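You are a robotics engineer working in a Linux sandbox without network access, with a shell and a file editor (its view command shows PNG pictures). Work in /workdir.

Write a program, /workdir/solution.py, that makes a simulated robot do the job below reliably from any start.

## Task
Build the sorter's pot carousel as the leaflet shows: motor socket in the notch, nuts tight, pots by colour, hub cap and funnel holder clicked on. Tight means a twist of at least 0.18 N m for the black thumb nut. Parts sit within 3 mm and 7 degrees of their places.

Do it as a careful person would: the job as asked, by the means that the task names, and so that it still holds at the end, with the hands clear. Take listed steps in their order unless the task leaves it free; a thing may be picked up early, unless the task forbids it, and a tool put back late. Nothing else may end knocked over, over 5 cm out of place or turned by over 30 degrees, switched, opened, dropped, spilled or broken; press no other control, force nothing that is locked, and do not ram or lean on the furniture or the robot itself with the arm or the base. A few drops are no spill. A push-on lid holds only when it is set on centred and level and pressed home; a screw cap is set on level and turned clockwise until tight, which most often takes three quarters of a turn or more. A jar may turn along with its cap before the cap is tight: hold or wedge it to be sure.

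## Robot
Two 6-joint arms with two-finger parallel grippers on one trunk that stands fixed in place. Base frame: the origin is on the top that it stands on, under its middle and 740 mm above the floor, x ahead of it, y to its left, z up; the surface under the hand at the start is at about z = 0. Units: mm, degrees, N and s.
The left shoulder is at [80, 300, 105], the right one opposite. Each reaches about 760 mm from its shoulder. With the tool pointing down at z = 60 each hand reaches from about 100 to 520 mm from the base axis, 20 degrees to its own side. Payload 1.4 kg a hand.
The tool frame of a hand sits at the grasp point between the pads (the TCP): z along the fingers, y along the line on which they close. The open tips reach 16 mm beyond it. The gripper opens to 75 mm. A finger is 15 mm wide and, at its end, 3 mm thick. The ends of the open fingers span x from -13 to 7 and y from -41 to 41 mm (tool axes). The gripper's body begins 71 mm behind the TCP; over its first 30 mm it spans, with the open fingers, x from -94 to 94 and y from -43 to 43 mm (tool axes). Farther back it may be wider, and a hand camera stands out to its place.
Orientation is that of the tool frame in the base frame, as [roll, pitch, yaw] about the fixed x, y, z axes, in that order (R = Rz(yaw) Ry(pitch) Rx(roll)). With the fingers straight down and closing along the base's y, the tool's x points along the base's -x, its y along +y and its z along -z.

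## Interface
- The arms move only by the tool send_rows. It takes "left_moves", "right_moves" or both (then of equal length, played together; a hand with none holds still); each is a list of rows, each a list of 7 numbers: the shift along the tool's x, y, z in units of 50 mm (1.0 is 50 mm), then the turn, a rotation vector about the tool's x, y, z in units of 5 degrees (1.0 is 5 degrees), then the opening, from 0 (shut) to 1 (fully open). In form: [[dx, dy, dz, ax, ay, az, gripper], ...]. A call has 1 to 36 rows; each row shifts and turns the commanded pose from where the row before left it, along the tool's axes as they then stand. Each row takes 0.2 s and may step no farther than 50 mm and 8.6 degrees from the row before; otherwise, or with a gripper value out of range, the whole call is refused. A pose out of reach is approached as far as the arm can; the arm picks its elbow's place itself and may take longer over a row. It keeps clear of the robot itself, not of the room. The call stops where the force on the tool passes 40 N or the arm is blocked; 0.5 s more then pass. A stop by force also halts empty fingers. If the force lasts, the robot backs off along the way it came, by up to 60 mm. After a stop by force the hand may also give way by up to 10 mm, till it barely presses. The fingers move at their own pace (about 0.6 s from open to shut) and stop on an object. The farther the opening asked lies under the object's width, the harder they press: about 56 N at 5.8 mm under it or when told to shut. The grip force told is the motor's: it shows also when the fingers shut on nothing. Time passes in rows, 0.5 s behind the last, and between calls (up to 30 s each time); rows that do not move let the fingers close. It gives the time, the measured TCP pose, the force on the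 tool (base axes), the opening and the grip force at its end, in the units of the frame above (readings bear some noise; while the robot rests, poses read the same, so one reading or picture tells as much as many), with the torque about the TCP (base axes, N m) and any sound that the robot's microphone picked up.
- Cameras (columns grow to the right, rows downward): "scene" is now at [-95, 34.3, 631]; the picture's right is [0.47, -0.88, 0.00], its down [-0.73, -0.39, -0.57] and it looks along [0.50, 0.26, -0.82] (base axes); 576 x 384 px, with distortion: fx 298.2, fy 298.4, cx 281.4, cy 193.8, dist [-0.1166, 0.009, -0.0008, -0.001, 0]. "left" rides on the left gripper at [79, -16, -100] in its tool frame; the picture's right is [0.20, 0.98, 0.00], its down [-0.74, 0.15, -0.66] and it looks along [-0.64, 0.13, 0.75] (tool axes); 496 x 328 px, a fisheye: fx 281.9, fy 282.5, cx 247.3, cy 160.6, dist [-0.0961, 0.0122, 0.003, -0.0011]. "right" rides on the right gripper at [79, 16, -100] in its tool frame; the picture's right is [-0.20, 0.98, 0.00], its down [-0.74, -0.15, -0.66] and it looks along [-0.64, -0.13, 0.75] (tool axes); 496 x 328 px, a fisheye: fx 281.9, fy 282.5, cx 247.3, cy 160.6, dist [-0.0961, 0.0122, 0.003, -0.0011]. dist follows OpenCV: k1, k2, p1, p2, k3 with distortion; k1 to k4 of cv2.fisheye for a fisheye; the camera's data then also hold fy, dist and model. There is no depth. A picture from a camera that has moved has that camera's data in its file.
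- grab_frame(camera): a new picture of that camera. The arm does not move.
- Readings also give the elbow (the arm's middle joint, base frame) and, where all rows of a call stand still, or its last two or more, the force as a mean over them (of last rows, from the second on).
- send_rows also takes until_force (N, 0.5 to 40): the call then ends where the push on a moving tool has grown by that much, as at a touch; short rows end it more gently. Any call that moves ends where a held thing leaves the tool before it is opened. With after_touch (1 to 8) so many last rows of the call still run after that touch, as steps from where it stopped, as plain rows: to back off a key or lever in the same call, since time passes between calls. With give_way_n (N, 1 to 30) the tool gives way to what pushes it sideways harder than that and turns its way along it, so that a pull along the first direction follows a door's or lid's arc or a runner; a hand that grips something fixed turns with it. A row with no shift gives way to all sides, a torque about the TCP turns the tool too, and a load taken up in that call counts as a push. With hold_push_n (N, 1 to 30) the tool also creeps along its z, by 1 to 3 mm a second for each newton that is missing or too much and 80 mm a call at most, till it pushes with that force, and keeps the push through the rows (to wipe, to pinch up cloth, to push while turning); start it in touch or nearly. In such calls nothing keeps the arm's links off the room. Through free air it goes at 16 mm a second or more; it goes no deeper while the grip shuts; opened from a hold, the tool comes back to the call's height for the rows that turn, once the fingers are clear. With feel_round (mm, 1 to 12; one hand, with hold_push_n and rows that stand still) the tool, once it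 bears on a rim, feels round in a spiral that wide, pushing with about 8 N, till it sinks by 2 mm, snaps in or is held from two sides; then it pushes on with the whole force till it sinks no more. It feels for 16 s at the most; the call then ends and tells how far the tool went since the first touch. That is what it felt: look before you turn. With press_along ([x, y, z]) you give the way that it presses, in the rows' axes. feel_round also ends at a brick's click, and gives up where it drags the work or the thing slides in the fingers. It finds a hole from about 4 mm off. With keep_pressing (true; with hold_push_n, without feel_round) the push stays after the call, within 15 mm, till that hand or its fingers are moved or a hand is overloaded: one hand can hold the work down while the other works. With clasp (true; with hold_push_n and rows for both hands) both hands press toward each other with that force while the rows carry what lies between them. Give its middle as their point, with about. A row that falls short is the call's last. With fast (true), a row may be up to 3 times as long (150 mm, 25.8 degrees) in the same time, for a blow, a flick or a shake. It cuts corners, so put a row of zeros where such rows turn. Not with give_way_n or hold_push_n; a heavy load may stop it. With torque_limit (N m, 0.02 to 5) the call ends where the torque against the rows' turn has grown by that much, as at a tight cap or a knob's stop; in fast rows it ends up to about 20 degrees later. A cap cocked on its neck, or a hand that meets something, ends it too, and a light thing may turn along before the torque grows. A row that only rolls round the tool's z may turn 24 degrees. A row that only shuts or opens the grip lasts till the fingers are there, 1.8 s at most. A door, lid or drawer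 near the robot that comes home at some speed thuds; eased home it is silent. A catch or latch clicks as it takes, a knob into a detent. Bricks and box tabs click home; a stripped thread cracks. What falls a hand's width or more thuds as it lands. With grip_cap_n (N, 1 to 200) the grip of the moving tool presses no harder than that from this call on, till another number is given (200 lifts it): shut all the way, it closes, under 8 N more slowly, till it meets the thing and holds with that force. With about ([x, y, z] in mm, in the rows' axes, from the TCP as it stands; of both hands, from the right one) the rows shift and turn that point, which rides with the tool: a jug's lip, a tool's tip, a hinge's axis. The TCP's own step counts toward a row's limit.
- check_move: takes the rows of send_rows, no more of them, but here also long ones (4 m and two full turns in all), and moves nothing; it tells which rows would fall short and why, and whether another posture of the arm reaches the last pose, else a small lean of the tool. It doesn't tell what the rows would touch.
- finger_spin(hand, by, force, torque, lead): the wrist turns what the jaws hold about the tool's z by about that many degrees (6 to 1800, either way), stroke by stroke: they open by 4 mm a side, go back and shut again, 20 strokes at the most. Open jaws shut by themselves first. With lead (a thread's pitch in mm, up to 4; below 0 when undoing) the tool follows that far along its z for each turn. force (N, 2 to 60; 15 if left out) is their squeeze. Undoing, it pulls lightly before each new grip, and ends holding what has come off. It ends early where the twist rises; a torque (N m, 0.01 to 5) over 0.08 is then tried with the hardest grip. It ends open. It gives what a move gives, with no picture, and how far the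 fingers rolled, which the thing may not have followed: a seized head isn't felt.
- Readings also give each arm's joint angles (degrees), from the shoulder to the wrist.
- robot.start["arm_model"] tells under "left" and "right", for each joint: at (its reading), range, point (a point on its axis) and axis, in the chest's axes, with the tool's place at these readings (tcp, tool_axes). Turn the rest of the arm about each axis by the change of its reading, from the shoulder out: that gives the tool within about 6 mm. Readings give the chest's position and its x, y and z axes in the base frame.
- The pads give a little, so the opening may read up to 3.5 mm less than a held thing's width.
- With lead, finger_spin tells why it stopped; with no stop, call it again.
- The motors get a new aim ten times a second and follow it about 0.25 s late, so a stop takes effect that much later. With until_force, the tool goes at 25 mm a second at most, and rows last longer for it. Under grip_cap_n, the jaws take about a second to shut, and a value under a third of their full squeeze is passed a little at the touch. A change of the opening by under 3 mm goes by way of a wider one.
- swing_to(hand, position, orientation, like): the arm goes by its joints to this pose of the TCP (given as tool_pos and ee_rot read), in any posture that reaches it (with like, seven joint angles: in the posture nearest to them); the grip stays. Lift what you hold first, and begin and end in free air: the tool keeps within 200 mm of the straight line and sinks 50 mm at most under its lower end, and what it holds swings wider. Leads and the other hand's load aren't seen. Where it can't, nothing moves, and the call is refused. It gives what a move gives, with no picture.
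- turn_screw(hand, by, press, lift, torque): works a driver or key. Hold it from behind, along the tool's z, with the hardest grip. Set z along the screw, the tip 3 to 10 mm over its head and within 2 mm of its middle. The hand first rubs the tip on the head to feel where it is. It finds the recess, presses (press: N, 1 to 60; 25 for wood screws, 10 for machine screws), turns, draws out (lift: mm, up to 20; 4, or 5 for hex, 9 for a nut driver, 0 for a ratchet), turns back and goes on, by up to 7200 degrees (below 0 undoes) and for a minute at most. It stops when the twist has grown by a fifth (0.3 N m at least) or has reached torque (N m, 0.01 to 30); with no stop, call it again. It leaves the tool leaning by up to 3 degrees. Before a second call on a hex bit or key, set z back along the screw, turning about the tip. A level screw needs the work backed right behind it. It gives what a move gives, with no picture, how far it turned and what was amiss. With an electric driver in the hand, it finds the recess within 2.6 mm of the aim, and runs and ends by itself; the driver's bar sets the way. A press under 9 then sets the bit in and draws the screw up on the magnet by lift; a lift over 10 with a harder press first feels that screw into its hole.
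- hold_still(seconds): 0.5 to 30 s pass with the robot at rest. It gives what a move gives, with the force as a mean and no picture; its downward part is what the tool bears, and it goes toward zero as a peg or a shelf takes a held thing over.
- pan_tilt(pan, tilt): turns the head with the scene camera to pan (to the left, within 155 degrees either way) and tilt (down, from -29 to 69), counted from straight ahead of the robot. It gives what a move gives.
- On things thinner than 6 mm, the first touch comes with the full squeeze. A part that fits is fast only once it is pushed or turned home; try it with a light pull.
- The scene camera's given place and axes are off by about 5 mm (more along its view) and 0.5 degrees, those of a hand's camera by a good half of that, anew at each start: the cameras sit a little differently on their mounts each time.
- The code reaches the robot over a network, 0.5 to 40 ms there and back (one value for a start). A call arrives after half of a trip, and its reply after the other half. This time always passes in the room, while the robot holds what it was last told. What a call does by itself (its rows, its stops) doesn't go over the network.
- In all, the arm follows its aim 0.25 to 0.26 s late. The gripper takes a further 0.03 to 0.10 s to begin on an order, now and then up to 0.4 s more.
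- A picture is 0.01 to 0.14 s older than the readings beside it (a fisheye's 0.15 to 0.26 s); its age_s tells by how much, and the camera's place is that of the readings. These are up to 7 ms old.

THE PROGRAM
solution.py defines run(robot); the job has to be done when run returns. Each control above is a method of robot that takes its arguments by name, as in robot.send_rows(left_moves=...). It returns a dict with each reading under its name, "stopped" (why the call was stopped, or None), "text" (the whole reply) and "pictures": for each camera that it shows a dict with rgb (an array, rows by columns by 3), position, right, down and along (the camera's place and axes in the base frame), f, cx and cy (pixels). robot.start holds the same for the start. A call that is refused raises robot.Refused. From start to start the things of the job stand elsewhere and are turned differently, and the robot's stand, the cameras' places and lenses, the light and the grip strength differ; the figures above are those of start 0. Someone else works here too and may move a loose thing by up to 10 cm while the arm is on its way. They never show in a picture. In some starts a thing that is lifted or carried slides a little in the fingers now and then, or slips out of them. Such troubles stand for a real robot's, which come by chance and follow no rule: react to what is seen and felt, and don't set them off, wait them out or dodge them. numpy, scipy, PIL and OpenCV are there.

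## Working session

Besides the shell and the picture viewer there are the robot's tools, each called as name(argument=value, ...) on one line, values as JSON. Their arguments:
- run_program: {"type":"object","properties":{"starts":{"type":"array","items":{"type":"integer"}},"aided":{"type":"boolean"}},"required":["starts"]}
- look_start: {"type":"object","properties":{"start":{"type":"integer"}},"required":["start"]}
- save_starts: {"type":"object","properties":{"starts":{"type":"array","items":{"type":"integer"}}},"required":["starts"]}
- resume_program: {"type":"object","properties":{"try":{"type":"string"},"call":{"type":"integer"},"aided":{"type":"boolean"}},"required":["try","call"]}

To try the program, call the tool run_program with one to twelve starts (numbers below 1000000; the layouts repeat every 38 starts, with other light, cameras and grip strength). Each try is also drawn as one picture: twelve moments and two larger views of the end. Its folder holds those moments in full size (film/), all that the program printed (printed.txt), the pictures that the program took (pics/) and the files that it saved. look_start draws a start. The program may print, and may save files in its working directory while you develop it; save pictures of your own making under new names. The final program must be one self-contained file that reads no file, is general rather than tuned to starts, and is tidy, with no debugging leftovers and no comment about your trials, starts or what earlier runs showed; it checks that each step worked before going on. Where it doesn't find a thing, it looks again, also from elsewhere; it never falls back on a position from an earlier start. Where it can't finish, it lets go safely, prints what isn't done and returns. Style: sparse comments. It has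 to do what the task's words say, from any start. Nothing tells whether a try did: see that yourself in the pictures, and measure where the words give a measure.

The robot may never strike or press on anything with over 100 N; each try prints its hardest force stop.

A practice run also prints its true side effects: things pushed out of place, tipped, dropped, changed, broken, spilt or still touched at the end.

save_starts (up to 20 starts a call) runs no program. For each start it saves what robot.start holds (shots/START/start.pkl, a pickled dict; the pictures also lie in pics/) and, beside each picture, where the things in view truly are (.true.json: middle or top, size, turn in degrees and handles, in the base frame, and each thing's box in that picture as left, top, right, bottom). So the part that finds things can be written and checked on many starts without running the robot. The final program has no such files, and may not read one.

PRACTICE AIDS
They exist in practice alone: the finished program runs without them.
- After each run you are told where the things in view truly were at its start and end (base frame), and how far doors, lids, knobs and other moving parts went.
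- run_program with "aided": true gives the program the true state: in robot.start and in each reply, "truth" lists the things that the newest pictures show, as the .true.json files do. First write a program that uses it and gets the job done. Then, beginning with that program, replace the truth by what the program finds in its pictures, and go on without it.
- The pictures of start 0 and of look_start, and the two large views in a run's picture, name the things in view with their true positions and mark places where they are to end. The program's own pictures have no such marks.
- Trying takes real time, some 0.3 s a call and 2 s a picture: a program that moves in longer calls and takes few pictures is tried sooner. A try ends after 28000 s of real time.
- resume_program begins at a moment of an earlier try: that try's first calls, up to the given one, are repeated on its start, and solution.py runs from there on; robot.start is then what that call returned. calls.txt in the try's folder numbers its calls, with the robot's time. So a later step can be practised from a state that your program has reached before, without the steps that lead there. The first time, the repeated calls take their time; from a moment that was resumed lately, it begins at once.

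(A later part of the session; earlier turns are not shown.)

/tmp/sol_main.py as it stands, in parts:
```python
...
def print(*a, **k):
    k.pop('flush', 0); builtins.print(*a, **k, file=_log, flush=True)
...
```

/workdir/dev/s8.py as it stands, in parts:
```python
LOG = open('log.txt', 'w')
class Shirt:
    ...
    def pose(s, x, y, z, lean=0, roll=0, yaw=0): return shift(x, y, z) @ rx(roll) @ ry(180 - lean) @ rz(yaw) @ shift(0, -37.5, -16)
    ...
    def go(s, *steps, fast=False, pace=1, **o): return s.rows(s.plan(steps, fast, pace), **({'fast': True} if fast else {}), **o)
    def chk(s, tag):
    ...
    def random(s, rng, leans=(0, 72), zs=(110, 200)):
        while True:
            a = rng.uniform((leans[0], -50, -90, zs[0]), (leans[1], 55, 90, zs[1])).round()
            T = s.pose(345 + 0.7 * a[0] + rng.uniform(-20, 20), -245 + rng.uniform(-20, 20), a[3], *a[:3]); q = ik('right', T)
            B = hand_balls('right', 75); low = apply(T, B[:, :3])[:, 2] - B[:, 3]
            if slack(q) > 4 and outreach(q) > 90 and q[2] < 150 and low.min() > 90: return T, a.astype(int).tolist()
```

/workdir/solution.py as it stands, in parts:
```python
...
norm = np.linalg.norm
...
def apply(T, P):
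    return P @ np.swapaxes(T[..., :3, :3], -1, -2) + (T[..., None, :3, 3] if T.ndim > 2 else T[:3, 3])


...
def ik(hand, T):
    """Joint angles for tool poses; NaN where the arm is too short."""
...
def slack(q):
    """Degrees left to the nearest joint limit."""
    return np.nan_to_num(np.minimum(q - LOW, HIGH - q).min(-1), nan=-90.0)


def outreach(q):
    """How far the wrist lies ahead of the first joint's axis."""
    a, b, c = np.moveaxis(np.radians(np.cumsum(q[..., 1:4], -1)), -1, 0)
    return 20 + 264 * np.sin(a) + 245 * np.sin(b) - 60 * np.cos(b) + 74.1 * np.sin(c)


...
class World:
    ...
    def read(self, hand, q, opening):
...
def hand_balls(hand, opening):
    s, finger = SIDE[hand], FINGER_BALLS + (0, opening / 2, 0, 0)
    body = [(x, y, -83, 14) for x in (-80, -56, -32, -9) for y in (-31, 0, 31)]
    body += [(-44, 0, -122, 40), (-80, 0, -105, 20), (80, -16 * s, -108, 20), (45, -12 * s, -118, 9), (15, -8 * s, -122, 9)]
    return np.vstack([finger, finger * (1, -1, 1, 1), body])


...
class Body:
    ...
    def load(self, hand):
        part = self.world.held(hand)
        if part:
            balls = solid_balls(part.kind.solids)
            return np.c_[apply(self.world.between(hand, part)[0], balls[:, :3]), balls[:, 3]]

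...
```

```bash
cd /workdir; cat dev/hooks.py; echo ------; cat dev/s8.py; echo ------; cat dev/s9.py; echo -----; cat dev/s7.py | head -120
```

```text
import traceback, builtins
_log = open('log.txt', 'w')
def print(*a, **k):
    k.pop('flush', 0); builtins.print(*a, **k, file=_log, flush=True)
LIMIT = 2100
class Spy:
    def __init__(s, robot): s.r, s.n, s.start, s.Refused, s.truth, s.last, s.raw, s.t = robot, 0, robot.start, robot.Refused, {}, None, None, 0
    def __getattr__(s, name):
        f = getattr(s.r, name)
        def call(**kw):
            s.n += 1; r = f(**kw); s.last = r; s.t = r.get('time', s.t)
            if s.t > LIMIT: raise TimeoutError('dev time guard')
            extra = [l for l in r['text'].split('\n') if not l.startswith(('left_', 'right_', 'time', 'chest', 'head pan', 'left joints allow', 'right joints allow')) and l.strip()]
            extra = [l for l in extra if not l.startswith('stops so far')]
            if extra and name not in ('grab_frame', 'check_move'): print('   TEXT', s.n, name, ' | '.join(extra)[:200])
            if name == 'grab_frame': s.truth = true_poses(r.get('truth')); s.raw = r.get('truth')
            return r
        return call
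def dump(job):
    w = job.world; nm = lambda p: p if p is None or isinstance(p, str) else ('@' + p.name)
    nodes = lambda d: {k: (n.T, nm(n.parent), n.sure) for k, n in d.items()}
    return dict(x=w.x.copy(), P=w.P.copy(), q=dict(w.q), opening=dict(w.opening), parts=nodes(w.parts), cameras=nodes(w.cameras), feet=nodes(w.feet), hands=list(w.hands),
                arms={h: (a.aim, a.bias, a.opening, a.adrift) for h, a in job.arms.items()}, fv=job.finger_views, n=job.robot.n, done=list(job.done), cam=job.view and job.view.camera)
def undump(w, d, job=None):
    w.x, w.P, w.q, w.opening, w.hands = d['x'].copy(), d['P'].copy(), dict(d['q']), dict(d['opening']), d.get('hands', list(SIDE))
    for g in ('parts', 'cameras', 'feet'):
        for k, (T, p, sure) in d[g].items():
            n = getattr(w, g)[k]; n.T, n.sure = T, sure; n.parent = w.parts[p[1:]] if p and p[0] == '@' else p
    if job:
        for h, v in d['arms'].items(): a = job.arms[h]; a.aim, a.bias, a.opening, a.adrift = v
        job.finger_views = d['fv']; job.robot.n = d['n']; job.done = d['done']
    return w
def checkpoint(job, tag):
    pickle.dump(dump(job), open(f'ck{job.robot.n}.pkl', 'wb')); print(f'CK {job.robot.n} {tag}  t={job.robot.t:.0f} cpu={time.process_time():.0f} real={time.time() - T0:.0f}')
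def _trace(job, *a): print(f'[{job.robot.n}]', *[np.round(x, 2) if isinstance(x, (float, tuple)) else x for x in a], flush=True)
Body.trace, Body.mark, T0 = _trace, checkpoint, time.time()
_look, _find = Body.look, find
LAST = {}
def picture(job, camera):
    data = job.robot.grab_frame(camera=camera)['pictures'][camera]
    pickle.dump(dict(state={**dump(job), 'P': job.world.P.astype(np.float64)}, camera=camera, data=data, truth=job.robot.raw), open(f'v{job.robot.n}.pkl', 'wb'))
    LAST['job'] = job
    return job.world.view(camera, data)
def look(job, hand, *wanted, **k):
    seen = _look(job, hand, *wanted, **k); w = job.world
    print(f'  look {job.robot.n} {hand[0]}', ', '.join(f'{p.name.replace(" ", "")[:6].upper() if p in wanted else p.name.replace(" ", "")[:6]} {s:.2f}' for p, s in seen.items() if s or p in wanted))
    cv2.imwrite(f'o{job.robot.n:03d}.jpg', overlay(w, job.view, 2, str(job.robot.n), [p for p in w.known() if seen.get(p) or p in wanted]))
    return seen
def find(world, views, part, *a, **k):
    r = _find(world, views, part, *a, **k)
    print('  find', part.name, views[0].camera, r and f'{apply(world.pose(part), part.kind.shape.middle).round()} yaw {heading(world.pose(part)):.0f} tilt {tilt(world.pose(part)):.0f}')
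    return r
Body.picture, Body.look = picture, look
_settle = Arm.settle
def settle(arm, way, *a, **k):
    r = _settle(arm, way, *a, **k); m = arm.miss(way[-1])
    if norm(m) > 2: print('  settle miss', m.round(1), (arm.q - way[-1]).round(1))
    return r
Arm.settle = settle
def resume(robot, run, start, n):
    import glob
    f = f'/workdir/runs/{run:03d}_start{start}'
    job = Job(Spy(robot)); d = pickle.load(open((glob.glob(f'{f}/ck{n}.pkl') + glob.glob(f'{f}/v{n}.pkl'))[0], 'rb'))
    undump(job.world, d.get('state', d), job); job.view = type('V', (), dict(camera=d.get('state', d)['cam']))(); return job
------
LOG = open('log.txt', 'w')
class Shirt:
    def __init__(s, robot):
        s.R = robot; s.T = fk('right', np.delete(robot.start['right_joint angles'], 2)); s.t0 = time.time(); s.g = 1.0; s.r = robot.start; s.k = 0
        s.home = s.pose(400, -258, 165, 20)
    def pose(s, x, y, z, lean=0, roll=0, yaw=0): return shift(x, y, z) @ rx(roll) @ ry(180 - lean) @ rz(yaw) @ shift(0, -37.5, -16)
    def rows(s, rows, **o):
        for k in range(0, len(rows), 36):
            r = s.r = s.R.send_rows(right_moves=rows[k:k + 36], **o)
            if r['stopped'] or 'short' in r['text']: print('  STOP', str(r['stopped'])[:60], 'short' in r['text']); s.T = fk('right', np.delete(r['right_joint angles'], 2)); return False
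        return True
    def plan(s, steps, fast=False, pace=1):
        rows = []
        for T in steps:
            if np.isscalar(T): s.g = T; rows.append([0] * 6 + [float(T)]); continue
            if isinstance(T, tuple): T, s.g = T
            if slack(ik('right', T)) < 1: print('  unreachable', ik('right', T).round()); continue
            d = untwist(inv(s.T) @ T); n = 1 + int(max(norm(d[:3]) / (140 if fast else 30), norm(d[3:]) / (24 if fast else 8.2)) / pace)
            P = [s.T @ twist(d * k / n) for k in range(n + 1)]
            rows += [[*(untwist(inv(A) @ B) / (50, 50, 50, 5, 5, 5)).tolist(), float(s.g)] for A, B in zip(P, P[1:])]; s.T = T
        return rows
    def go(s, *steps, fast=False, pace=1, **o): return s.rows(s.plan(steps, fast, pace), **({'fast': True} if fast else {}), **o)
    def chk(s, tag):
        r = s.R.grab_frame(camera='right'); sh = [t for t in r.get('truth', []) if 'shirt' in t['name'] and 'top_z' in t]
        top = sh[0]['top_z'] if sh else None; tip = apply(fk('right', np.delete(s.r['right_joint angles'], 2)), np.array([0, 37.5, 16.]))
        v = View('right', r['pictures']['right'], None); uv = v.pixels(apply(inv(camera_mount('right')), np.array([0, 38.5, 16.]))).astype(int)
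        teal = v.key('teal')[uv[1] - 12:uv[1] + 13, uv[0] - 12:uv[0] + 13].mean(); s.k += 1
        i = cv2.resize(bright(v.rgb)[uv[1] - 45:uv[1] + 45, uv[0] - 45:uv[0] + 45], None, fx=2.2, fy=2.2, interpolation=cv2.INTER_CUBIC); cv2.putText(i, f'{s.id}:{tag}', (2, 12), 0, .45, (0, 255, 255)); cv2.imwrite(f'c{s.k:02d}.png', i)
        print(f'{tag} d={None if top is None else round(top - tip[2])} teal {teal:.2f} t={s.r["time"]:.0f}/{time.time() - s.t0:.0f}', file=LOG, flush=True); s.tag = tag
        if teal < 0.08 and (top is None or top < tip[2] - 10): print('FREE', s.k, tag, s.r['time']); raise Trouble
        if s.r['time'] > s.limit: print('STUCK', s.k); raise Trouble

    def random(s, rng, leans=(0, 72), zs=(110, 200)):
        while True:
            a = rng.uniform((leans[0], -50, -90, zs[0]), (leans[1], 55, 90, zs[1])).round()
            T = s.pose(345 + 0.7 * a[0] + rng.uniform(-20, 20), -245 + rng.uniform(-20, 20), a[3], *a[:3]); q = ik('right', T)
            B = hand_balls('right', 75); low = apply(T, B[:, :3])[:, 2] - B[:, 3]
            if slack(q) > 4 and outreach(q) > 90 and q[2] < 150 and low.min() > 90: return T, a.astype(int).tolist()
------

def run(robot):
    s = Shirt(robot); s.limit = 40; P, H = s.pose, s.home; rng = np.random.default_rng(1)
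    try:
        s.go(H, 1, fast=True, pace=.6); s.chk('down')
        s.go(P(400, -258, 165, 20, -45), 1, fast=True); s.chk('r-45')
        while True:
            (A, a), (B, b) = s.random(rng), s.random(rng)
            s.go((A, 0), (B, 1), fast=True); s.chk(f'{a}{b}')
    except Trouble: pass
    except Exception: import traceback; print(traceback.format_exc()[-300:])
-----
class Shirt:
    def __init__(s, robot):
        s.R = robot; s.T = fk('right', np.delete(robot.start['right_joint angles'], 2)); s.t0 = time.time(); s.g = 1.0; s.r = robot.start; s.k = 0
        s.home = s.pose(400, -258, 165, 20)
        f = robot.start['pictures']['scene']['f']
        s.id = next((n for n in (0, 1, 2, 5, 6, 23, 25, 30, 34, 36) if abs(pickle.load(open(f'/workdir/shots/{n}/start.pkl', 'rb'))['pictures']['scene']['f'] - f) < 1e-6), None)
        if s.id is None:
            y = [t for t in robot.start['truth'] if t['name'] == 'carousel base'][0]['centre']
            s.id = 38 + min((0, 1, 2, 5, 6, 23, 25, 30, 34, 36), key=lambda n: norm(apply(all_truth(n)['base'], np.array([25., 0, 93.5])) - y))
    def pose(s, x, y, z, lean=0, roll=0, yaw=0): return shift(x, y, z) @ rx(roll) @ ry(180 - lean) @ rz(yaw) @ shift(0, -37.5, -16)
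    def rows(s, rows, **o):
        for k in range(0, len(rows), 36):
            r = s.r = s.R.send_rows(right_moves=rows[k:k + 36], **o)
            if r['stopped'] or 'short' in r['text']: print('  STOP', str(r['stopped'])[:60], 'short' in r['text']); s.T = fk('right', np.delete(r['right_joint angles'], 2)); return False
        return True
    def plan(s, steps, fast=False, pace=1):
        rows = []
        for T in steps:
            if np.isscalar(T): s.g = T; rows.append([0] * 6 + [float(T)]); continue
            if isinstance(T, tuple): T, s.g = T
            if slack(ik('right', T)) < 1: print('  unreachable', ik('right', T).round()); continue
            d = untwist(inv(s.T) @ T); n = 1 + int(max(norm(d[:3]) / (140 if fast else 30), norm(d[3:]) / (24 if fast else 8.2)) / pace)
            P = [s.T @ twist(d * k / n) for k in range(n + 1)]
            rows += [[*(untwist(inv(A) @ B) / (50, 50, 50, 5, 5, 5)).tolist(), float(s.g)] for A, B in zip(P, P[1:])]; s.T = T
        return rows
    def go(s, *steps, fast=False, pace=1, **o): return s.rows(s.plan(steps, fast, pace), **({'fast': True} if fast else {}), **o)
    def chk(s, tag):
        r = s.R.grab_frame(camera='right'); sh = [t for t in r.get('truth', []) if 'shirt' in t['name'] and 'top_z' in t]
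        top = sh[0]['top_z'] if sh else None; tip = apply(fk('right', np.delete(s.r['right_joint angles'], 2)), np.array([0, 37.5, 16.]))
        v = View('right', r['pictures']['right'], None); uv = v.pixels(apply(inv(camera_mount('right')), np.array([0, 38.5, 16.]))).astype(int)
        teal = v.key('teal')[uv[1] - 12:uv[1] + 13, uv[0] - 12:uv[0] + 13].mean(); s.k += 1
        i = cv2.resize(bright(v.rgb)[uv[1] - 45:uv[1] + 45, uv[0] - 45:uv[0] + 45], None, fx=2.2, fy=2.2, interpolation=cv2.INTER_CUBIC); cv2.putText(i, f'{s.id}:{tag}', (2, 12), 0, .45, (0, 255, 255)); cv2.imwrite(f'c{s.k:02d}.png', i)
        print(f'{tag} d={None if top is None else round(top - tip[2])} teal {teal:.2f} c={np.round(sh[0]["centre"]).astype(int).tolist() if sh else None} t={s.r["time"]:.0f}/{time.time() - s.t0:.0f}')
        if teal < 0.08 and (top is None or top < tip[2] - 10): print('FREE'); raise Trouble
        if s.r['time'] > s.limit: print('STUCK'); raise Trouble
def run(robot):
    s = Shirt(robot); s.limit = 62; P, H = s.pose, s.home; n = s.id; print('family', n); rng = np.random.default_rng(n)
    try:
        if n == 2: s.go(P(400, -258, 235, 25), 1, fast=True); s.chk('yank'); s.go(H)
        for k in range(40):
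            if n == 0: s.go(H, *[0, .16] * 10, 1); s.chk('nib')
            if n == 1: s.go(P(400, -258, 165, 20, 45), 0, 1, P(400, -258, 165, 20, -45), fast=True); s.chk('lucky')
            if n == 2: s.go((P(400, -258, 165, 20, 0, 70), 0), (P(400, -258, 165, 20, 0, -70), 1), (P(400, -258, 165, 20, 0, 70), 0), (H, 1), 1, fast=True); s.chk('yaw')
            if n == 5: s.go(P(380, -258, 55, 6, 0, (0, 60, -60, 90, -90)[k % 5]), 0, .5, 0, 1, H, 1, fast=True, pace=.5); s.chk('low')
            if n == 6: s.go(P(400, -258, 165, 25, 60), *[0, .4] * 4, 1, fast=True); s.chk('r60'); k % 2 and (s.go(P(400, -258, 165, 20, -45), 1, fast=True), s.chk('back'))
            if n == 23: s.go(P(400, -258, 165, 25, -55), *[0, .4] * 4, 1, fast=True); s.chk('r-55')
            if n == 25: s.go(P(410, -258, 165, 72), *[0, .4] * 4, 1, fast=True); s.chk('lean')
            if n == 30:
                d = np.array([(30, 0), (0, 30), (-30, 0), (0, -30)][k % 4])
                s.go(P(375, -258, 30, 6), fast=True, pace=.4); s.go(P(375, -258, -35, 6), P(375 + d[0], -258 + d[1], -35, 6), P(375 - d[0], -258 - d[1], -35, 6), pace=.7); s.go(H, 1, fast=True, pace=.5); s.chk('drag')
            if n == 34: s.go(H, 0, P(400, -258, 200, 25, 0, 100 * (-1) ** k), 1, H, 1, fast=True); s.chk('wind')
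            if n == 36: s.go(H, *[0, 1] * 4, fast=True); s.chk('wide')
            if n == 38: s.go(P(400, -290, 110, 10), *[0, .5] * 3, 1, H, 1, fast=True, pace=.5); s.chk('slack')
            if n == 39: s.go(P(390, -270, 270, 35), *[0, .5] * 3, 1, fast=True, pace=.5); s.chk('hang')
    except Trouble: pass
    except Exception: import traceback; print(traceback.format_exc()[-600:])
```

```bash
cd /workdir; ls runs | sed 's/_start.*//' | uniq -c | tr '\n' ' '; ls runs/027_start25 runs/027_start2; python3 - <<'E'
import cv2,glob,numpy as np
rows=[]
for s in (25,2,6,23,39):
    fs=sorted(glob.glob(f'/workdir/runs/027_start{s}/c*.png'))[:6]
    ims=[cv2.imread(f) for f in fs]
    ims+= [np.zeros_like(ims[0])]*(6-len(ims))
    rows.append(np.hstack(ims))
cv2.imwrite('/workdir/view/a.png',np.vstack(rows))
E
```

```text
      1 002       1 004       1 005       1 006       1 007       1 008       1 009       1 010       1 011       1 012       1 013       1 014       1 015       1 016       8 017       4 018       4 019       4 020       3 021       3 022       4 023       4 024       4 025       8 026      12 027       1 028      12 029       5 030       1 031 runs/027_start2:
c01.png
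c02.png
calls.txt
film
film.png
pics
printed.txt
solution.py

runs/027_start25:
c01.png
c02.png
c03.png
c04.png
c05.png
c06.png
c07.png
c08.png
c09.png
c10.png
c11.png
c12.png
c13.png
calls.txt
film
film.png
pics
printed.txt
solution.pyTraceback (most recent call last):
  File "<stdin>", line 6, in <module>
IndexError: list index out of range
```

```bash
cd /workdir; python3 - <<'E'
import cv2,glob,numpy as np
rows=[]
for s in (25,2,6,23,1):
    fs=sorted(glob.glob(f'/workdir/runs/027_start{s}/c*.png'))
    fs=fs[::2][:7] if len(fs)>7 else fs
    ims=[cv2.imread(f) for f in fs]
    if not ims: continue
    ims+= [np.zeros_like(ims[0])]*(7-len(ims))
    rows.append(np.hstack(ims))
cv2.imwrite('/workdir/view/a.png',np.vstack(rows))
E
cat runs/027_start25/printed.txt | head -30; cat runs/027_start2/printed.txt | head
```

```text
family 25
lean d=2 teal 0.85 c=[360, -249, 45] t=6/377
lean d=3 teal 0.87 c=[361, -249, 45] t=11/620
lean d=-5 teal 0.35 c=[362, -248, 41] t=15/860
lean d=-5 teal 0.36 c=[362, -249, 41] t=20/1102
lean d=-5 teal 0.37 c=[362, -249, 41] t=24/1290
lean d=-5 teal 0.39 c=[362, -249, 41] t=29/1494
lean d=-5 teal 0.32 c=[362, -249, 41] t=34/1675
lean d=-5 teal 0.31 c=[362, -249, 41] t=38/1857
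lean d=-5 teal 0.34 c=[362, -249, 41] t=43/1975
lean d=-4 teal 0.34 c=[362, -249, 41] t=48/2013
lean d=-4 teal 0.31 c=[362, -249, 41] t=53/2051
lean d=-4 teal 0.31 c=[362, -249, 41] t=58/2099
lean d=-4 teal 0.29 c=[362, -249, 41] t=62/2140
STUCK
family 2
yank d=9 teal 0.80 c=[378, -257, 82] t=1/55
yaw d=-31 teal 0.03 c=[380, -260, 42] t=7/545
FREE
```

View /workdir/view/a.png

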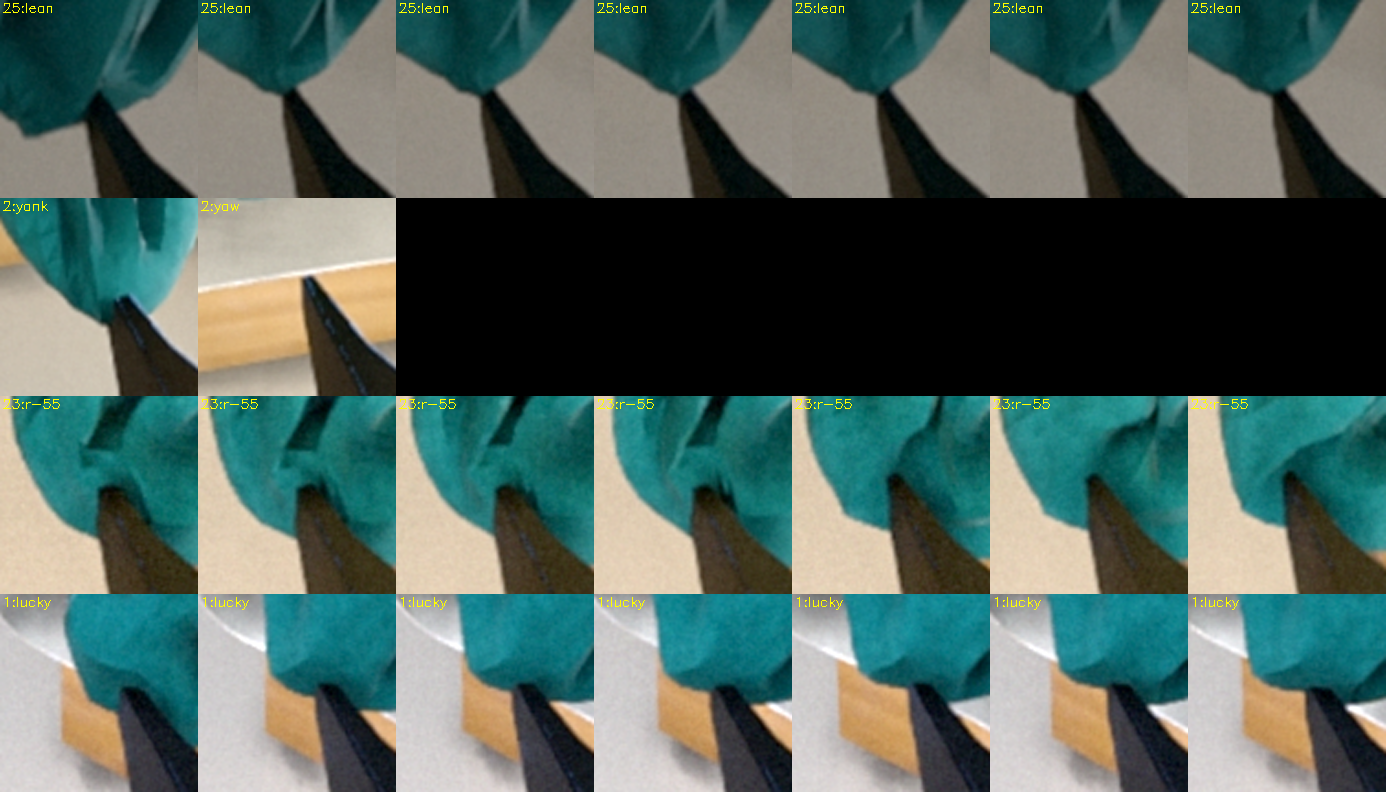

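```bash
cd /workdir; python3 - <<'E'
s=open('dev/s8.py').read()
s=s.replace("s.home = s.pose(400, -258, 165, 20)\n","""s.home = s.pose(400, -258, 165, 20); f = robot.start['pictures']['scene']['f']
        s.id = next((n for n in (0, 1, 2, 5, 6, 23, 25, 30, 34, 36) if abs(pickle.load(open(f'/workdir/shots/{n}/start.pkl', 'rb'))['pictures']['scene']['f'] - f) < 1e-6), None)
""",1)
s=s.replace("print(f'{tag} d={None if top is None else round(top - tip[2])} teal {teal:.2f} t=","print(f'{tag} d={None if top is None else round(top - tip[2])} teal {teal:.2f} c={np.round(sh[0][\"centre\"]).astype(int).tolist() if sh else None} t=")
s=s.replace("print('  STOP', str(r['stopped'])[:60], 'short' in r['text'])","print('  STOP', str(r['stopped'])[:60], 'short' in r['text'], file=LOG)").replace("print('  unreachable', ik('right', T).round())","print('  unreachable', ik('right', T).round(), file=LOG)")
open('dev/s8.py','w').write(s)
E
cat > dev/s9.py <<'E'

def run(robot):
    s = Shirt(robot); s.limit = 60; P = s.pose; n = s.id; rng = np.random.default_rng(n); U = rng.uniform
    H = P(365, -245, 165, 15)
    def ok(T):
        q = ik('right', T); B = hand_balls('right', 75)
        return slack(q) > 4 and outreach(q) > 90 and q[2] < 150 and (apply(T, B[:, :3])[:, 2] - B[:, 3]).min() > 90
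    def draw(f):
        while True:
            a = f(); Ts = [P(350 + 0.5 * b[1], -243, *b) for b in a]
            if all(ok(T) for T in Ts): return Ts, np.round(a).astype(int).tolist()
    try:
        while True:
            if n == 0:
                (A, a), (B, b), (C, c), (D, d) = (s.random(rng) for _ in range(4))
                s.go((A, 0), (B, 1), (C, 0), (D, 1), 1, fast=True); s.chk(f'{a}{b}{c}{d}')
            if n == 1:
                def f():
                    z, l, r, y = U(150, 200), U(5, 40), U(-20, 20), U(60, 90); return [(U(220, 250), 25, 0, 0), (z, l, r, y), (z, l, r, -y)]
                (A, B, C), a = draw(f)
                s.go((A, 1), fast=True); s.go((B, 0), (C, 1), (B, 0), (H, 1), 1, fast=True); s.chk(str(a))
            if n == 5:
                def f():
                    z, l, r, y = U(170, 240), U(15, 40), U(-20, 20), U(70, 100); return [(z, l, r, y), (z, l, r, -y)]
                (B, C), a = draw(f)
                s.go((B, 1), 0, 0, (C, 1), 0, 0, (H, 1), 1, fast=True); s.chk(str(a))
            if n == 6:
                def f():
                    z, l, y = U(150, 220), U(10, 50), U(-70, 70); return [(z, l, U(40, 65), y), (z, l, U(-60, -40), y)]
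                (B, C), a = draw(f)
                s.go((B, 0), (C, 1), (B, 0), (H, 1), 1, fast=True); s.chk(str(a))
    except Trouble: pass
    except Exception: import traceback; print(traceback.format_exc()[-300:])
E
./mk s8 s9; cat > /tmp/dry.py <<'E'
import sys,os,pickle,numpy as np
os.chdir('/tmp'); ns={}
exec(open('/workdir/solution.py').read(),ns)
class R:
    def __init__(s,n):
        s.start=pickle.load(open(f'/workdir/shots/{n}/start.pkl','rb')); s.t=0
    def send_rows(s,right_moves,**o):
        a=np.array(right_moves); assert len(a)<=36 and (np.linalg.norm(a[:,:3],axis=1)<=3).all() and (np.linalg.norm(a[:,3:6],axis=1)<=25.8/5).all()
        s.t+=.2*len(a)+.5; return {**s.start,'stopped':None,'text':'','time':s.t}
    def grab_frame(s,camera): return {**s.start}
for n in map(int,sys.argv[1:]):
    ns['run'](R(n))
E
export OMP_NUM_THREADS=1; timeout 200 python3 /tmp/dry.py 0 1 5 6; cut -c1-150 /tmp/log.txt | head -50
```

```text
2286 solution.py
STUCK 14
STUCK 11
STUCK 14
STUCK 16
[46, -22, -83, 111][44, 27, 8, 194][22, -6, -85, 121][44, -10, 89, 198] d=None teal 0.86 c=None t=6/0
[50, -9, -66, 175][43, -15, -20, 190][6, 37, 52, 132][24, -34, -9, 182] d=None teal 0.86 c=None t=10/0
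[29, -29, -74, 162][30, 27, 38, 194][67, 52, -87, 188][11, 52, 70, 184] d=None teal 0.86 c=None t=15/0
[58, 47, -42, 159][25, -5, 84, 161][64, -26, -68, 136][58, 9, -38, 147] d=None teal 0.86 c=None t=20/0
[69, -11, 9, 163][29, 46, -82, 184][63, 4, -28, 200][63, 35, 30, 196] d=None teal 0.86 c=None t=23/0
[62, -24, -65, 170][28, 46, 11, 162][38, -41, 87, 161][13, -9, -79, 175] d=None teal 0.86 c=None t=29/0
[49, -17, 38, 151][13, 51, 54, 153][47, 46, -78, 185][26, -6, 7, 120] d=None teal 0.86 c=None t=33/0
[54, 39, -65, 173][61, -5, 86, 198][41, -40, -20, 117][31, 12, -68, 194] d=None teal 0.86 c=None t=37/0
[65, 11, -83, 174][38, 35, 89, 142][54, -4, 16, 121][14, 41, 12, 154] d=None teal 0.86 c=None t=41/0
[50, -16, -58, 171][57, 8, -50, 160][59, 11, -4, 133][17, 29, 26, 175] d=None teal 0.86 c=None t=45/0
[37, -5, -83, 127][61, 36, -20, 152][60, 30, 34, 192][54, -41, -13, 146] d=None teal 0.86 c=None t=49/0
[12, 12, 83, 174][38, -26, 50, 125][48, 30, -70, 166][50, 11, 42, 157] d=None teal 0.86 c=None t=53/0
[16, 23, 35, 128][38, 38, -2, 153][67, -9, -60, 189][14, 17, 52, 165] d=None teal 0.86 c=None t=57/0
[36, 36, -51, 117][5, 31, 58, 146][26, 11, 5, 142][40, -9, 22, 163] d=None teal 0.86 c=None t=61/0
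[[229, 25, 0, 0], [176, 38, -14, 88], [176, 38, -14, -88]] d=None teal 0.84 c=None t=6/0
[[221, 25, 0, 0], [171, 34, -4, 76], [171, 34, -4, -76]] d=None teal 0.84 c=None t=12/0
[[229, 25, 0, 0], [188, 24, -7, 84], [188, 24, -7, -84]] d=None teal 0.84 c=None t=18/0
[[228, 25, 0, 0], [173, 10, -4, 66], [173, 10, -4, -66]] d=None teal 0.84 c=None t=23/0
[[249, 25, 0, 0], [188, 15, -1, 89], [188, 15, -1, -89]] d=None teal 0.84 c=None t=29/0
[[249, 25, 0, 0], [186, 24, -9, 65], [186, 24, -9, -65]] d=None teal 0.84 c=None t=34/0
[[238, 25, 0, 0], [176, 9, 5, 83], [176, 9, 5, -83]] d=None teal 0.84 c=None t=40/0
[[245, 25, 0, 0], [182, 35, 4, 68], [182, 35, 4, -68]] d=None teal 0.84 c=None t=45/0
[[245, 25, 0, 0], [175, 23, 10, 64], [175, 23, 10, -64]] d=None teal 0.84 c=None t=50/0
[[226, 25, 0, 0], [184, 33, -12, 84], [184, 33, -12, -84]] d=None teal 0.84 c=None t=56/0
[[234, 25, 0, 0], [154, 35, 14, 86], [154, 35, 14, -86]] d=None teal 0.84 c=None t=62/0
[[226, 35, 1, 79], [226, 35, 1, -79]] d=None teal 0.69 c=None t=4/0
[[174, 25, -4, 71], [174, 25, -4, -71]] d=None teal 0.69 c=None t=9/0
[[173, 40, 6, 77], [173, 40, 6, -77]] d=None teal 0.69 c=None t=13/0
[[200, 39, 16, 95], [200, 39, 16, -95]] d=None teal 0.69 c=None t=18/0
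[[197, 27, 7, 72], [197, 27, 7, -72]] d=None teal 0.69 c=None t=22/0
[[209, 22, 15, 72], [209, 22, 15, -72]] d=None teal 0.69 c=None t=26/0
[[218, 37, -11, 97], [218, 37, -11, -97]] d=None teal 0.69 c=None t=31/0
[[205, 26, -12, 80], [205, 26, -12, -80]] d=None teal 0.69 c=None t=35/0
[[201, 35, -11, 80], [201, 35, -11, -80]] d=None teal 0.69 c=None t=40/0
[[226, 28, 0, 77], [226, 28, 0, -77]] d=None teal 0.69 c=None t=44/0
[[171, 38, -17, 95], [171, 38, -17, -95]] d=None teal 0.69 c=None t=49/0
[[196, 39, -4, 98], [196, 39, -4, -98]] d=None teal 0.69 c=None t=54/0
[[209, 21, 10, 90], [209, 21, 10, -90]] d=None teal 0.69 c=None t=59/0
[[218, 27, -11, 89], [218, 27, -11, -89]] d=None teal 0.69 c=None t=64/0
[[194, 37, 57, -24], [194, 37, -58, -24]] d=None teal 0.89 c=None t=4/0
[[154, 44, 64, -69], [154, 44, -43, -69]] d=None teal 0.89 c=None t=8/0
[[188, 49, 62, -31], [188, 49, -53, -31]] d=None teal 0.89 c=None t=12/0
[[172, 45, 62, -61], [172, 45, -43, -61]] d=None teal 0.89 c=None t=16/0
[[168, 44, 47, -57], [168, 44, -51, -57]] d=None teal 0.89 c=None t=20/0
[[179, 32, 56, 52], [179, 32, -47, 52]] d=None teal 0.89 c=None t=24/0
[[204, 31, 56, 52], [204, 31, -52, 52]] d=None teal 0.89 c=None t=28/0
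[[208, 50, 41, 47], [208, 50, -46, 47]] d=None teal 0.89 c=None t=32/0
[[207, 45, 52, -1], [207, 45, -49, -1]] d=None teal 0.89 c=None t=36/0
[[191, 49, 64, -44], [191, 49, -58, -44]] d=None teal 0.89 c=None t=40/0
[[200, 28, 62, -34], [200, 28, -42, -34]] d=None teal 0.89 c=None t=44/0
```

run_program(starts=[0,1,5,6], aided=true)

```text
start 0: the program ran to its end; ended at 10 s after 4 calls; force stops 0; side effects: none; picture: runs/032_start0/film.png
truly, at the start (base frame, mm): carousel base middle [245.0, 356.0, 94.0], turned 94.0 degrees; stepper motor middle [241.0, 148.0, 53.0], turned -57.0 degrees; motor plate middle [342.0, 102.0, 15.0], turned -90.0 degrees; turntable middle [388.0, 675.0, 15.0], turned -90.0 degrees; red sorting pot middle [251.0, 582.0, 22.0], turned -65.0 degrees; yellow sorting pot middle [402.0, 547.0, 22.0], turned 9.0 degrees; green sorting pot middle [248.0, 731.0, 22.0], turned -90.0 degrees; blue sorting pot middle [121.0, 500.0, 18.0], turned -23.0 degrees; feed funnel middle [438.0, -21.0, 31.0], turned -90.0 degrees; black thumb nut middle [100.0, 163.0, 7.0], turned 168.0 degrees; black thumb nut middle [258.0, -47.0, 11.0], turned 119.0 degrees; hub cap middle [468.0, 442.0, 8.0], turned 155.0 degrees; funnel holder middle [435.0, 97.0, 14.0], turned -90.0 degrees; teal club t-shirt middle [355.0, -240.0, 37.0], its own corners (two of the hem, then the upper outer ends) [[416.0, -252.0, 6.0], [338.0, -264.0, 6.0], [341.0, -142.0, 5.0], [393.0, -317.0, 6.0]], the middle of its top edge [242.0, -190.0, 6.0], 19% lying open; shirt basket middle [340.0, -232.0, 40.0], turned 180.0 degrees; carousel leaflet middle [612.0, 340.0, 133.0], turned -88.0 degrees
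truly, at the end (base frame, mm): carousel base middle [245.0, 356.0, 94.0], turned 94.0 degrees; stepper motor middle [241.0, 148.0, 53.0], turned -57.0 degrees; motor plate middle [342.0, 102.0, 15.0], turned -90.0 degrees; turntable middle [388.0, 675.0, 15.0], turned -90.0 degrees; red sorting pot middle [251.0, 582.0, 22.0], turned -65.0 degrees; yellow sorting pot middle [402.0, 547.0, 22.0], turned 9.0 degrees; green sorting pot middle [248.0, 731.0, 22.0], turned -90.0 degrees; blue sorting pot middle [121.0, 500.0, 18.0], turned -23.0 degrees; feed funnel middle [438.0, -21.0, 31.0], turned -90.0 degrees; black thumb nut middle [100.0, 163.0, 7.0], turned 168.0 degrees; black thumb nut middle [258.0, -47.0, 11.0], turned 119.0 degrees; hub cap middle [468.0, 442.0, 8.0], turned 155.0 degrees; funnel holder middle [435.0, 97.0, 14.0], turned -90.0 degrees; teal club t-shirt middle [349.0, -249.0, 39.0], its own corners (two of the hem, then the upper outer ends) [[420.0, -256.0, 6.0], [343.0, -261.0, 5.0], [342.0, -144.0, 5.0], [393.0, -318.0, 6.0]], the middle of its top edge [241.0, -192.0, 6.0], 18% lying open; shirt basket middle [340.0, -232.0, 40.0], turned 180.0 degrees; carousel leaflet middle [612.0, 340.0, 133.0], turned -88.0 degrees
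FREE 2 [50, -9, -66, 175][43, -15, -20, 190][6, 37, 52, 132][24, -34, -9, 182] 10.2

start 1: the program ran to its end; ended at 18 s after 9 calls; force stops 0; side effects: none; picture: runs/032_start1/film.png
truly, at the start (base frame, mm): carousel base middle [345.0, 348.0, 94.0], turned 79.0 degrees; stepper motor middle [160.0, 125.0, 49.0], turned 114.0 degrees; motor plate middle [342.0, 102.0, 15.0], turned -90.0 degrees; turntable middle [388.0, 675.0, 15.0], turned -90.0 degrees; red sorting pot middle [98.0, 489.0, 18.0], turned -164.0 degrees; yellow sorting pot middle [358.0, 533.0, 22.0], turned -90.0 degrees; green sorting pot middle [122.0, 650.0, 18.0], turned -41.0 degrees; blue sorting pot middle [280.0, 529.0, 22.0], turned -32.0 degrees; feed funnel middle [438.0, -21.0, 31.0], turned -90.0 degrees; black thumb nut middle [187.0, 19.0, 7.0], turned -146.0 degrees; black thumb nut middle [311.0, -43.0, 11.0], turned 42.0 degrees; hub cap middle [475.0, 450.0, 8.0], turned -128.0 degrees; funnel holder middle [435.0, 96.0, 14.0], turned -90.0 degrees; teal club t-shirt middle [346.0, -242.0, 38.0], its own corners (two of the hem, then the upper outer ends) [[412.0, -248.0, 6.0], [337.0, -265.0, 5.0], [315.0, -144.0, 5.0], [393.0, -316.0, 7.0]], the middle of its top edge [235.0, -196.0, 6.0], 18% lying open; shirt basket middle [340.0, -232.0, 40.0], turned 180.0 degrees; carousel leaflet middle [606.0, 318.0, 133.0], turned -90.0 degrees
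truly, at the end (base frame, mm): carousel base middle [345.0, 348.0, 94.0], turned 79.0 degrees; stepper motor middle [160.0, 125.0, 49.0], turned 114.0 degrees; motor plate middle [342.0, 102.0, 15.0], turned -90.0 degrees; turntable middle [388.0, 675.0, 15.0], turned -90.0 degrees; red sorting pot middle [98.0, 489.0, 18.0], turned -164.0 degrees; yellow sorting pot middle [358.0, 533.0, 22.0], turned -90.0 degrees; green sorting pot middle [122.0, 650.0, 18.0], turned -41.0 degrees; blue sorting pot middle [280.0, 529.0, 22.0], turned -32.0 degrees; feed funnel middle [438.0, -21.0, 31.0], turned -90.0 degrees; black thumb nut middle [187.0, 19.0, 7.0], turned -146.0 degrees; black thumb nut middle [311.0, -43.0, 11.0], turned 42.0 degrees; hub cap middle [475.0, 450.0, 8.0], turned -128.0 degrees; funnel holder middle [435.0, 96.0, 14.0], turned -90.0 degrees; teal club t-shirt middle [337.0, -246.0, 38.0], its own corners (two of the hem, then the upper outer ends) [[420.0, -237.0, 6.0], [344.0, -256.0, 13.0], [321.0, -145.0, 5.0], [395.0, -315.0, 7.0]], the middle of its top edge [235.0, -198.0, 6.0], 17% lying open; shirt basket middle [340.0, -232.0, 40.0], turned 180.0 degrees; carousel leaflet middle [606.0, 318.0, 133.0], turned -90.0 degrees
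FREE 3 [[229, 25, 0, 0], [188, 24, -7, 84], [188, 24, -7, -84]] 18.2

start 5: the program ran to its end; ended at 11 s after 4 calls; force stops 0; side effects: none; picture: runs/032_start5/film.png
truly, at the start (base frame, mm): carousel base middle [284.0, 332.0, 94.0], turned -160.0 degrees; stepper motor middle [149.0, 124.0, 49.0], turned -7.0 degrees; motor plate middle [342.0, 102.0, 15.0], turned -90.0 degrees; turntable middle [388.0, 675.0, 15.0], turned -90.0 degrees; red sorting pot middle [186.0, 662.0, 18.0], turned -18.0 degrees; yellow sorting pot middle [380.0, 546.0, 22.0], turned -81.0 degrees; green sorting pot middle [76.0, 706.0, 18.0], turned 144.0 degrees; blue sorting pot middle [103.0, 467.0, 18.0], turned 36.0 degrees; feed funnel middle [398.0, -56.0, 27.0], turned -79.0 degrees; black thumb nut middle [226.0, 43.0, 11.0], turned -151.0 degrees; black thumb nut middle [325.0, -26.0, 11.0], turned -48.0 degrees; hub cap middle [467.0, 445.0, 8.0], turned 126.0 degrees; funnel holder middle [433.0, 39.0, 14.0], turned 149.0 degrees; teal club t-shirt middle [342.0, -242.0, 38.0], its own corners (two of the hem, then the upper outer ends) [[412.0, -247.0, 6.0], [336.0, -265.0, 5.0], [315.0, -144.0, 5.0], [392.0, -315.0, 7.0]], the middle of its top edge [238.0, -191.0, 6.0], 18% lying open; shirt basket middle [340.0, -232.0, 40.0], turned 180.0 degrees; carousel leaflet middle [615.0, 301.0, 133.0], turned -89.0 degrees
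truly, at the end (base frame, mm): carousel base middle [284.0, 332.0, 94.0], turned -160.0 degrees; stepper motor middle [149.0, 124.0, 49.0], turned -7.0 degrees; motor plate middle [342.0, 102.0, 15.0], turned -90.0 degrees; turntable middle [388.0, 675.0, 15.0], turned -90.0 degrees; red sorting pot middle [186.0, 662.0, 18.0], turned -18.0 degrees; yellow sorting pot middle [380.0, 546.0, 22.0], turned -81.0 degrees; green sorting pot middle [76.0, 706.0, 18.0], turned 144.0 degrees; blue sorting pot middle [103.0, 467.0, 18.0], turned 36.0 degrees; feed funnel middle [398.0, -56.0, 27.0], turned -79.0 degrees; black thumb nut middle [226.0, 43.0, 11.0], turned -151.0 degrees; black thumb nut middle [325.0, -26.0, 11.0], turned -48.0 degrees; hub cap middle [467.0, 445.0, 8.0], turned 126.0 degrees; funnel holder middle [433.0, 39.0, 14.0], turned 149.0 degrees; teal club t-shirt middle [360.0, -250.0, 40.0], its own corners (two of the hem, then the upper outer ends) [[448.0, -255.0, 6.0], [365.0, -273.0, 14.0], [395.0, -166.0, 5.0], [395.0, -316.0, 7.0]], the middle of its top edge [297.0, -165.0, 12.0], 17% lying open; shirt basket middle [340.0, -232.0, 40.0], turned 180.0 degrees; carousel leaflet middle [615.0, 301.0, 133.0], turned -89.0 degrees
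FREE 2 [[174, 25, -4, 71], [174, 25, -4, -71]] 10.7

start 6: the program ran to its end; ended at 8 s after 4 calls; force stops 0; side effects: none; picture: runs/032_start6/film.png
truly, at the start (base frame, mm): carousel base middle [233.0, 354.0, 94.0], turned 90.0 degrees; stepper motor middle [119.0, 165.0, 49.0], turned -115.0 degrees; motor plate middle [342.0, 102.0, 15.0], turned -90.0 degrees; turntable middle [388.0, 675.0, 15.0], turned -90.0 degrees; red sorting pot middle [49.0, 552.0, 18.0], turned 62.0 degrees; yellow sorting pot middle [357.0, 513.0, 22.0], turned -179.0 degrees; green sorting pot middle [184.0, 724.0, 18.0], turned 99.0 degrees; blue sorting pot middle [159.0, 562.0, 18.0], turned 178.0 degrees; feed funnel middle [373.0, -51.0, 27.0], turned -167.0 degrees; black thumb nut middle [249.0, 43.0, 11.0], turned -57.0 degrees; black thumb nut middle [188.0, 22.0, 7.0], turned -65.0 degrees; hub cap middle [476.0, 451.0, 8.0], turned 69.0 degrees; funnel holder middle [443.0, 58.0, 14.0], turned -162.0 degrees; teal club t-shirt middle [344.0, -241.0, 37.0], its own corners (two of the hem, then the upper outer ends) [[413.0, -249.0, 6.0], [336.0, -265.0, 6.0], [315.0, -144.0, 5.0], [392.0, -316.0, 7.0]], the middle of its top edge [238.0, -191.0, 6.0], 18% lying open; shirt basket middle [340.0, -232.0, 40.0], turned 180.0 degrees; carousel leaflet middle [610.0, 352.0, 133.0], turned -91.0 degrees
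truly, at the end (base frame, mm): carousel base middle [233.0, 354.0, 94.0], turned 90.0 degrees; stepper motor middle [119.0, 165.0, 49.0], turned -115.0 degrees; motor plate middle [342.0, 102.0, 15.0], turned -90.0 degrees; turntable middle [388.0, 675.0, 15.0], turned -90.0 degrees; red sorting pot middle [49.0, 552.0, 18.0], turned 62.0 degrees; yellow sorting pot middle [357.0, 513.0, 22.0], turned -179.0 degrees; green sorting pot middle [184.0, 724.0, 18.0], turned 99.0 degrees; blue sorting pot middle [159.0, 562.0, 18.0], turned 178.0 degrees; feed funnel middle [373.0, -51.0, 27.0], turned -167.0 degrees; black thumb nut middle [249.0, 43.0, 11.0], turned -57.0 degrees; black thumb nut middle [188.0, 22.0, 7.0], turned -65.0 degrees; hub cap middle [476.0, 451.0, 8.0], turned 69.0 degrees; funnel holder middle [443.0, 58.0, 14.0], turned -162.0 degrees; teal club t-shirt middle [346.0, -243.0, 38.0], its own corners (two of the hem, then the upper outer ends) [[414.0, -251.0, 6.0], [336.0, -266.0, 5.0], [315.0, -143.0, 5.0], [392.0, -316.0, 7.0]], the middle of its top edge [238.0, -192.0, 6.0], 18% lying open; shirt basket middle [340.0, -232.0, 40.0], turned 180.0 degrees; carousel leaflet middle [610.0, 352.0, 133.0], turned -91.0 degrees
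FREE 2 [[154, 44, 64, -69], [154, 44, -43, -69]] 8.0
```

```bash
cd /workdir; for s in 0 1 5 6; do echo "== $s"; sed 's/\[\[*.*\]\]* d=/d=/' runs/032_start$s/log.txt | cut -c1-110; done
```

```text
== 0
d=5 teal 0.38 c=[356, -242, 57] t=6/96
d=-51 teal 0.00 c=[349, -249, 39] t=10/137
== 1
d=5 teal 0.88 c=[350, -243, 47] t=6/127
d=5 teal 0.54 c=[347, -246, 44] t=12/179
d=-41 teal 0.00 c=[337, -246, 38] t=18/230
== 5
d=4 teal 0.25 c=[366, -251, 46] t=5/69
d=-15 teal 0.00 c=[360, -250, 40] t=11/116
== 6
d=3 teal 0.10 c=[344, -243, 43] t=4/66
d=-33 teal 0.00 c=[346, -243, 38] t=8/100
```

```bash
cd /workdir; python3 - <<'E'
import cv2,glob,numpy as np
fs=[f for s in (0,1,5,6) for f in sorted(glob.glob(f'/workdir/runs/032_start{s}/pics/*right.png'))]
print(fs)
ims=[cv2.resize(cv2.imread(f),None,fx=.75,fy=.75) for f in fs]
ims+=[np.zeros_like(ims[0])]*(-len(ims)%4)
cv2.imwrite('/workdir/view/a.png',np.vstack([np.hstack(ims[k:k+4]) for k in range(0,len(ims),4)]))
E
```

```text
['/workdir/runs/032_start0/pics/000_right.png', '/workdir/runs/032_start0/pics/003_right.png', '/workdir/runs/032_start0/pics/005_right.png', '/workdir/runs/032_start1/pics/000_right.png', '/workdir/runs/032_start1/pics/004_right.png', '/workdir/runs/032_start1/pics/008_right.png', '/workdir/runs/032_start1/pics/012_right.png', '/workdir/runs/032_start5/pics/000_right.png', '/workdir/runs/032_start5/pics/003_right.png', '/workdir/runs/032_start5/pics/006_right.png', '/workdir/runs/032_start6/pics/000_right.png', '/workdir/runs/032_start6/pics/002_right.png', '/workdir/runs/032_start6/pics/005_right.png']
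```

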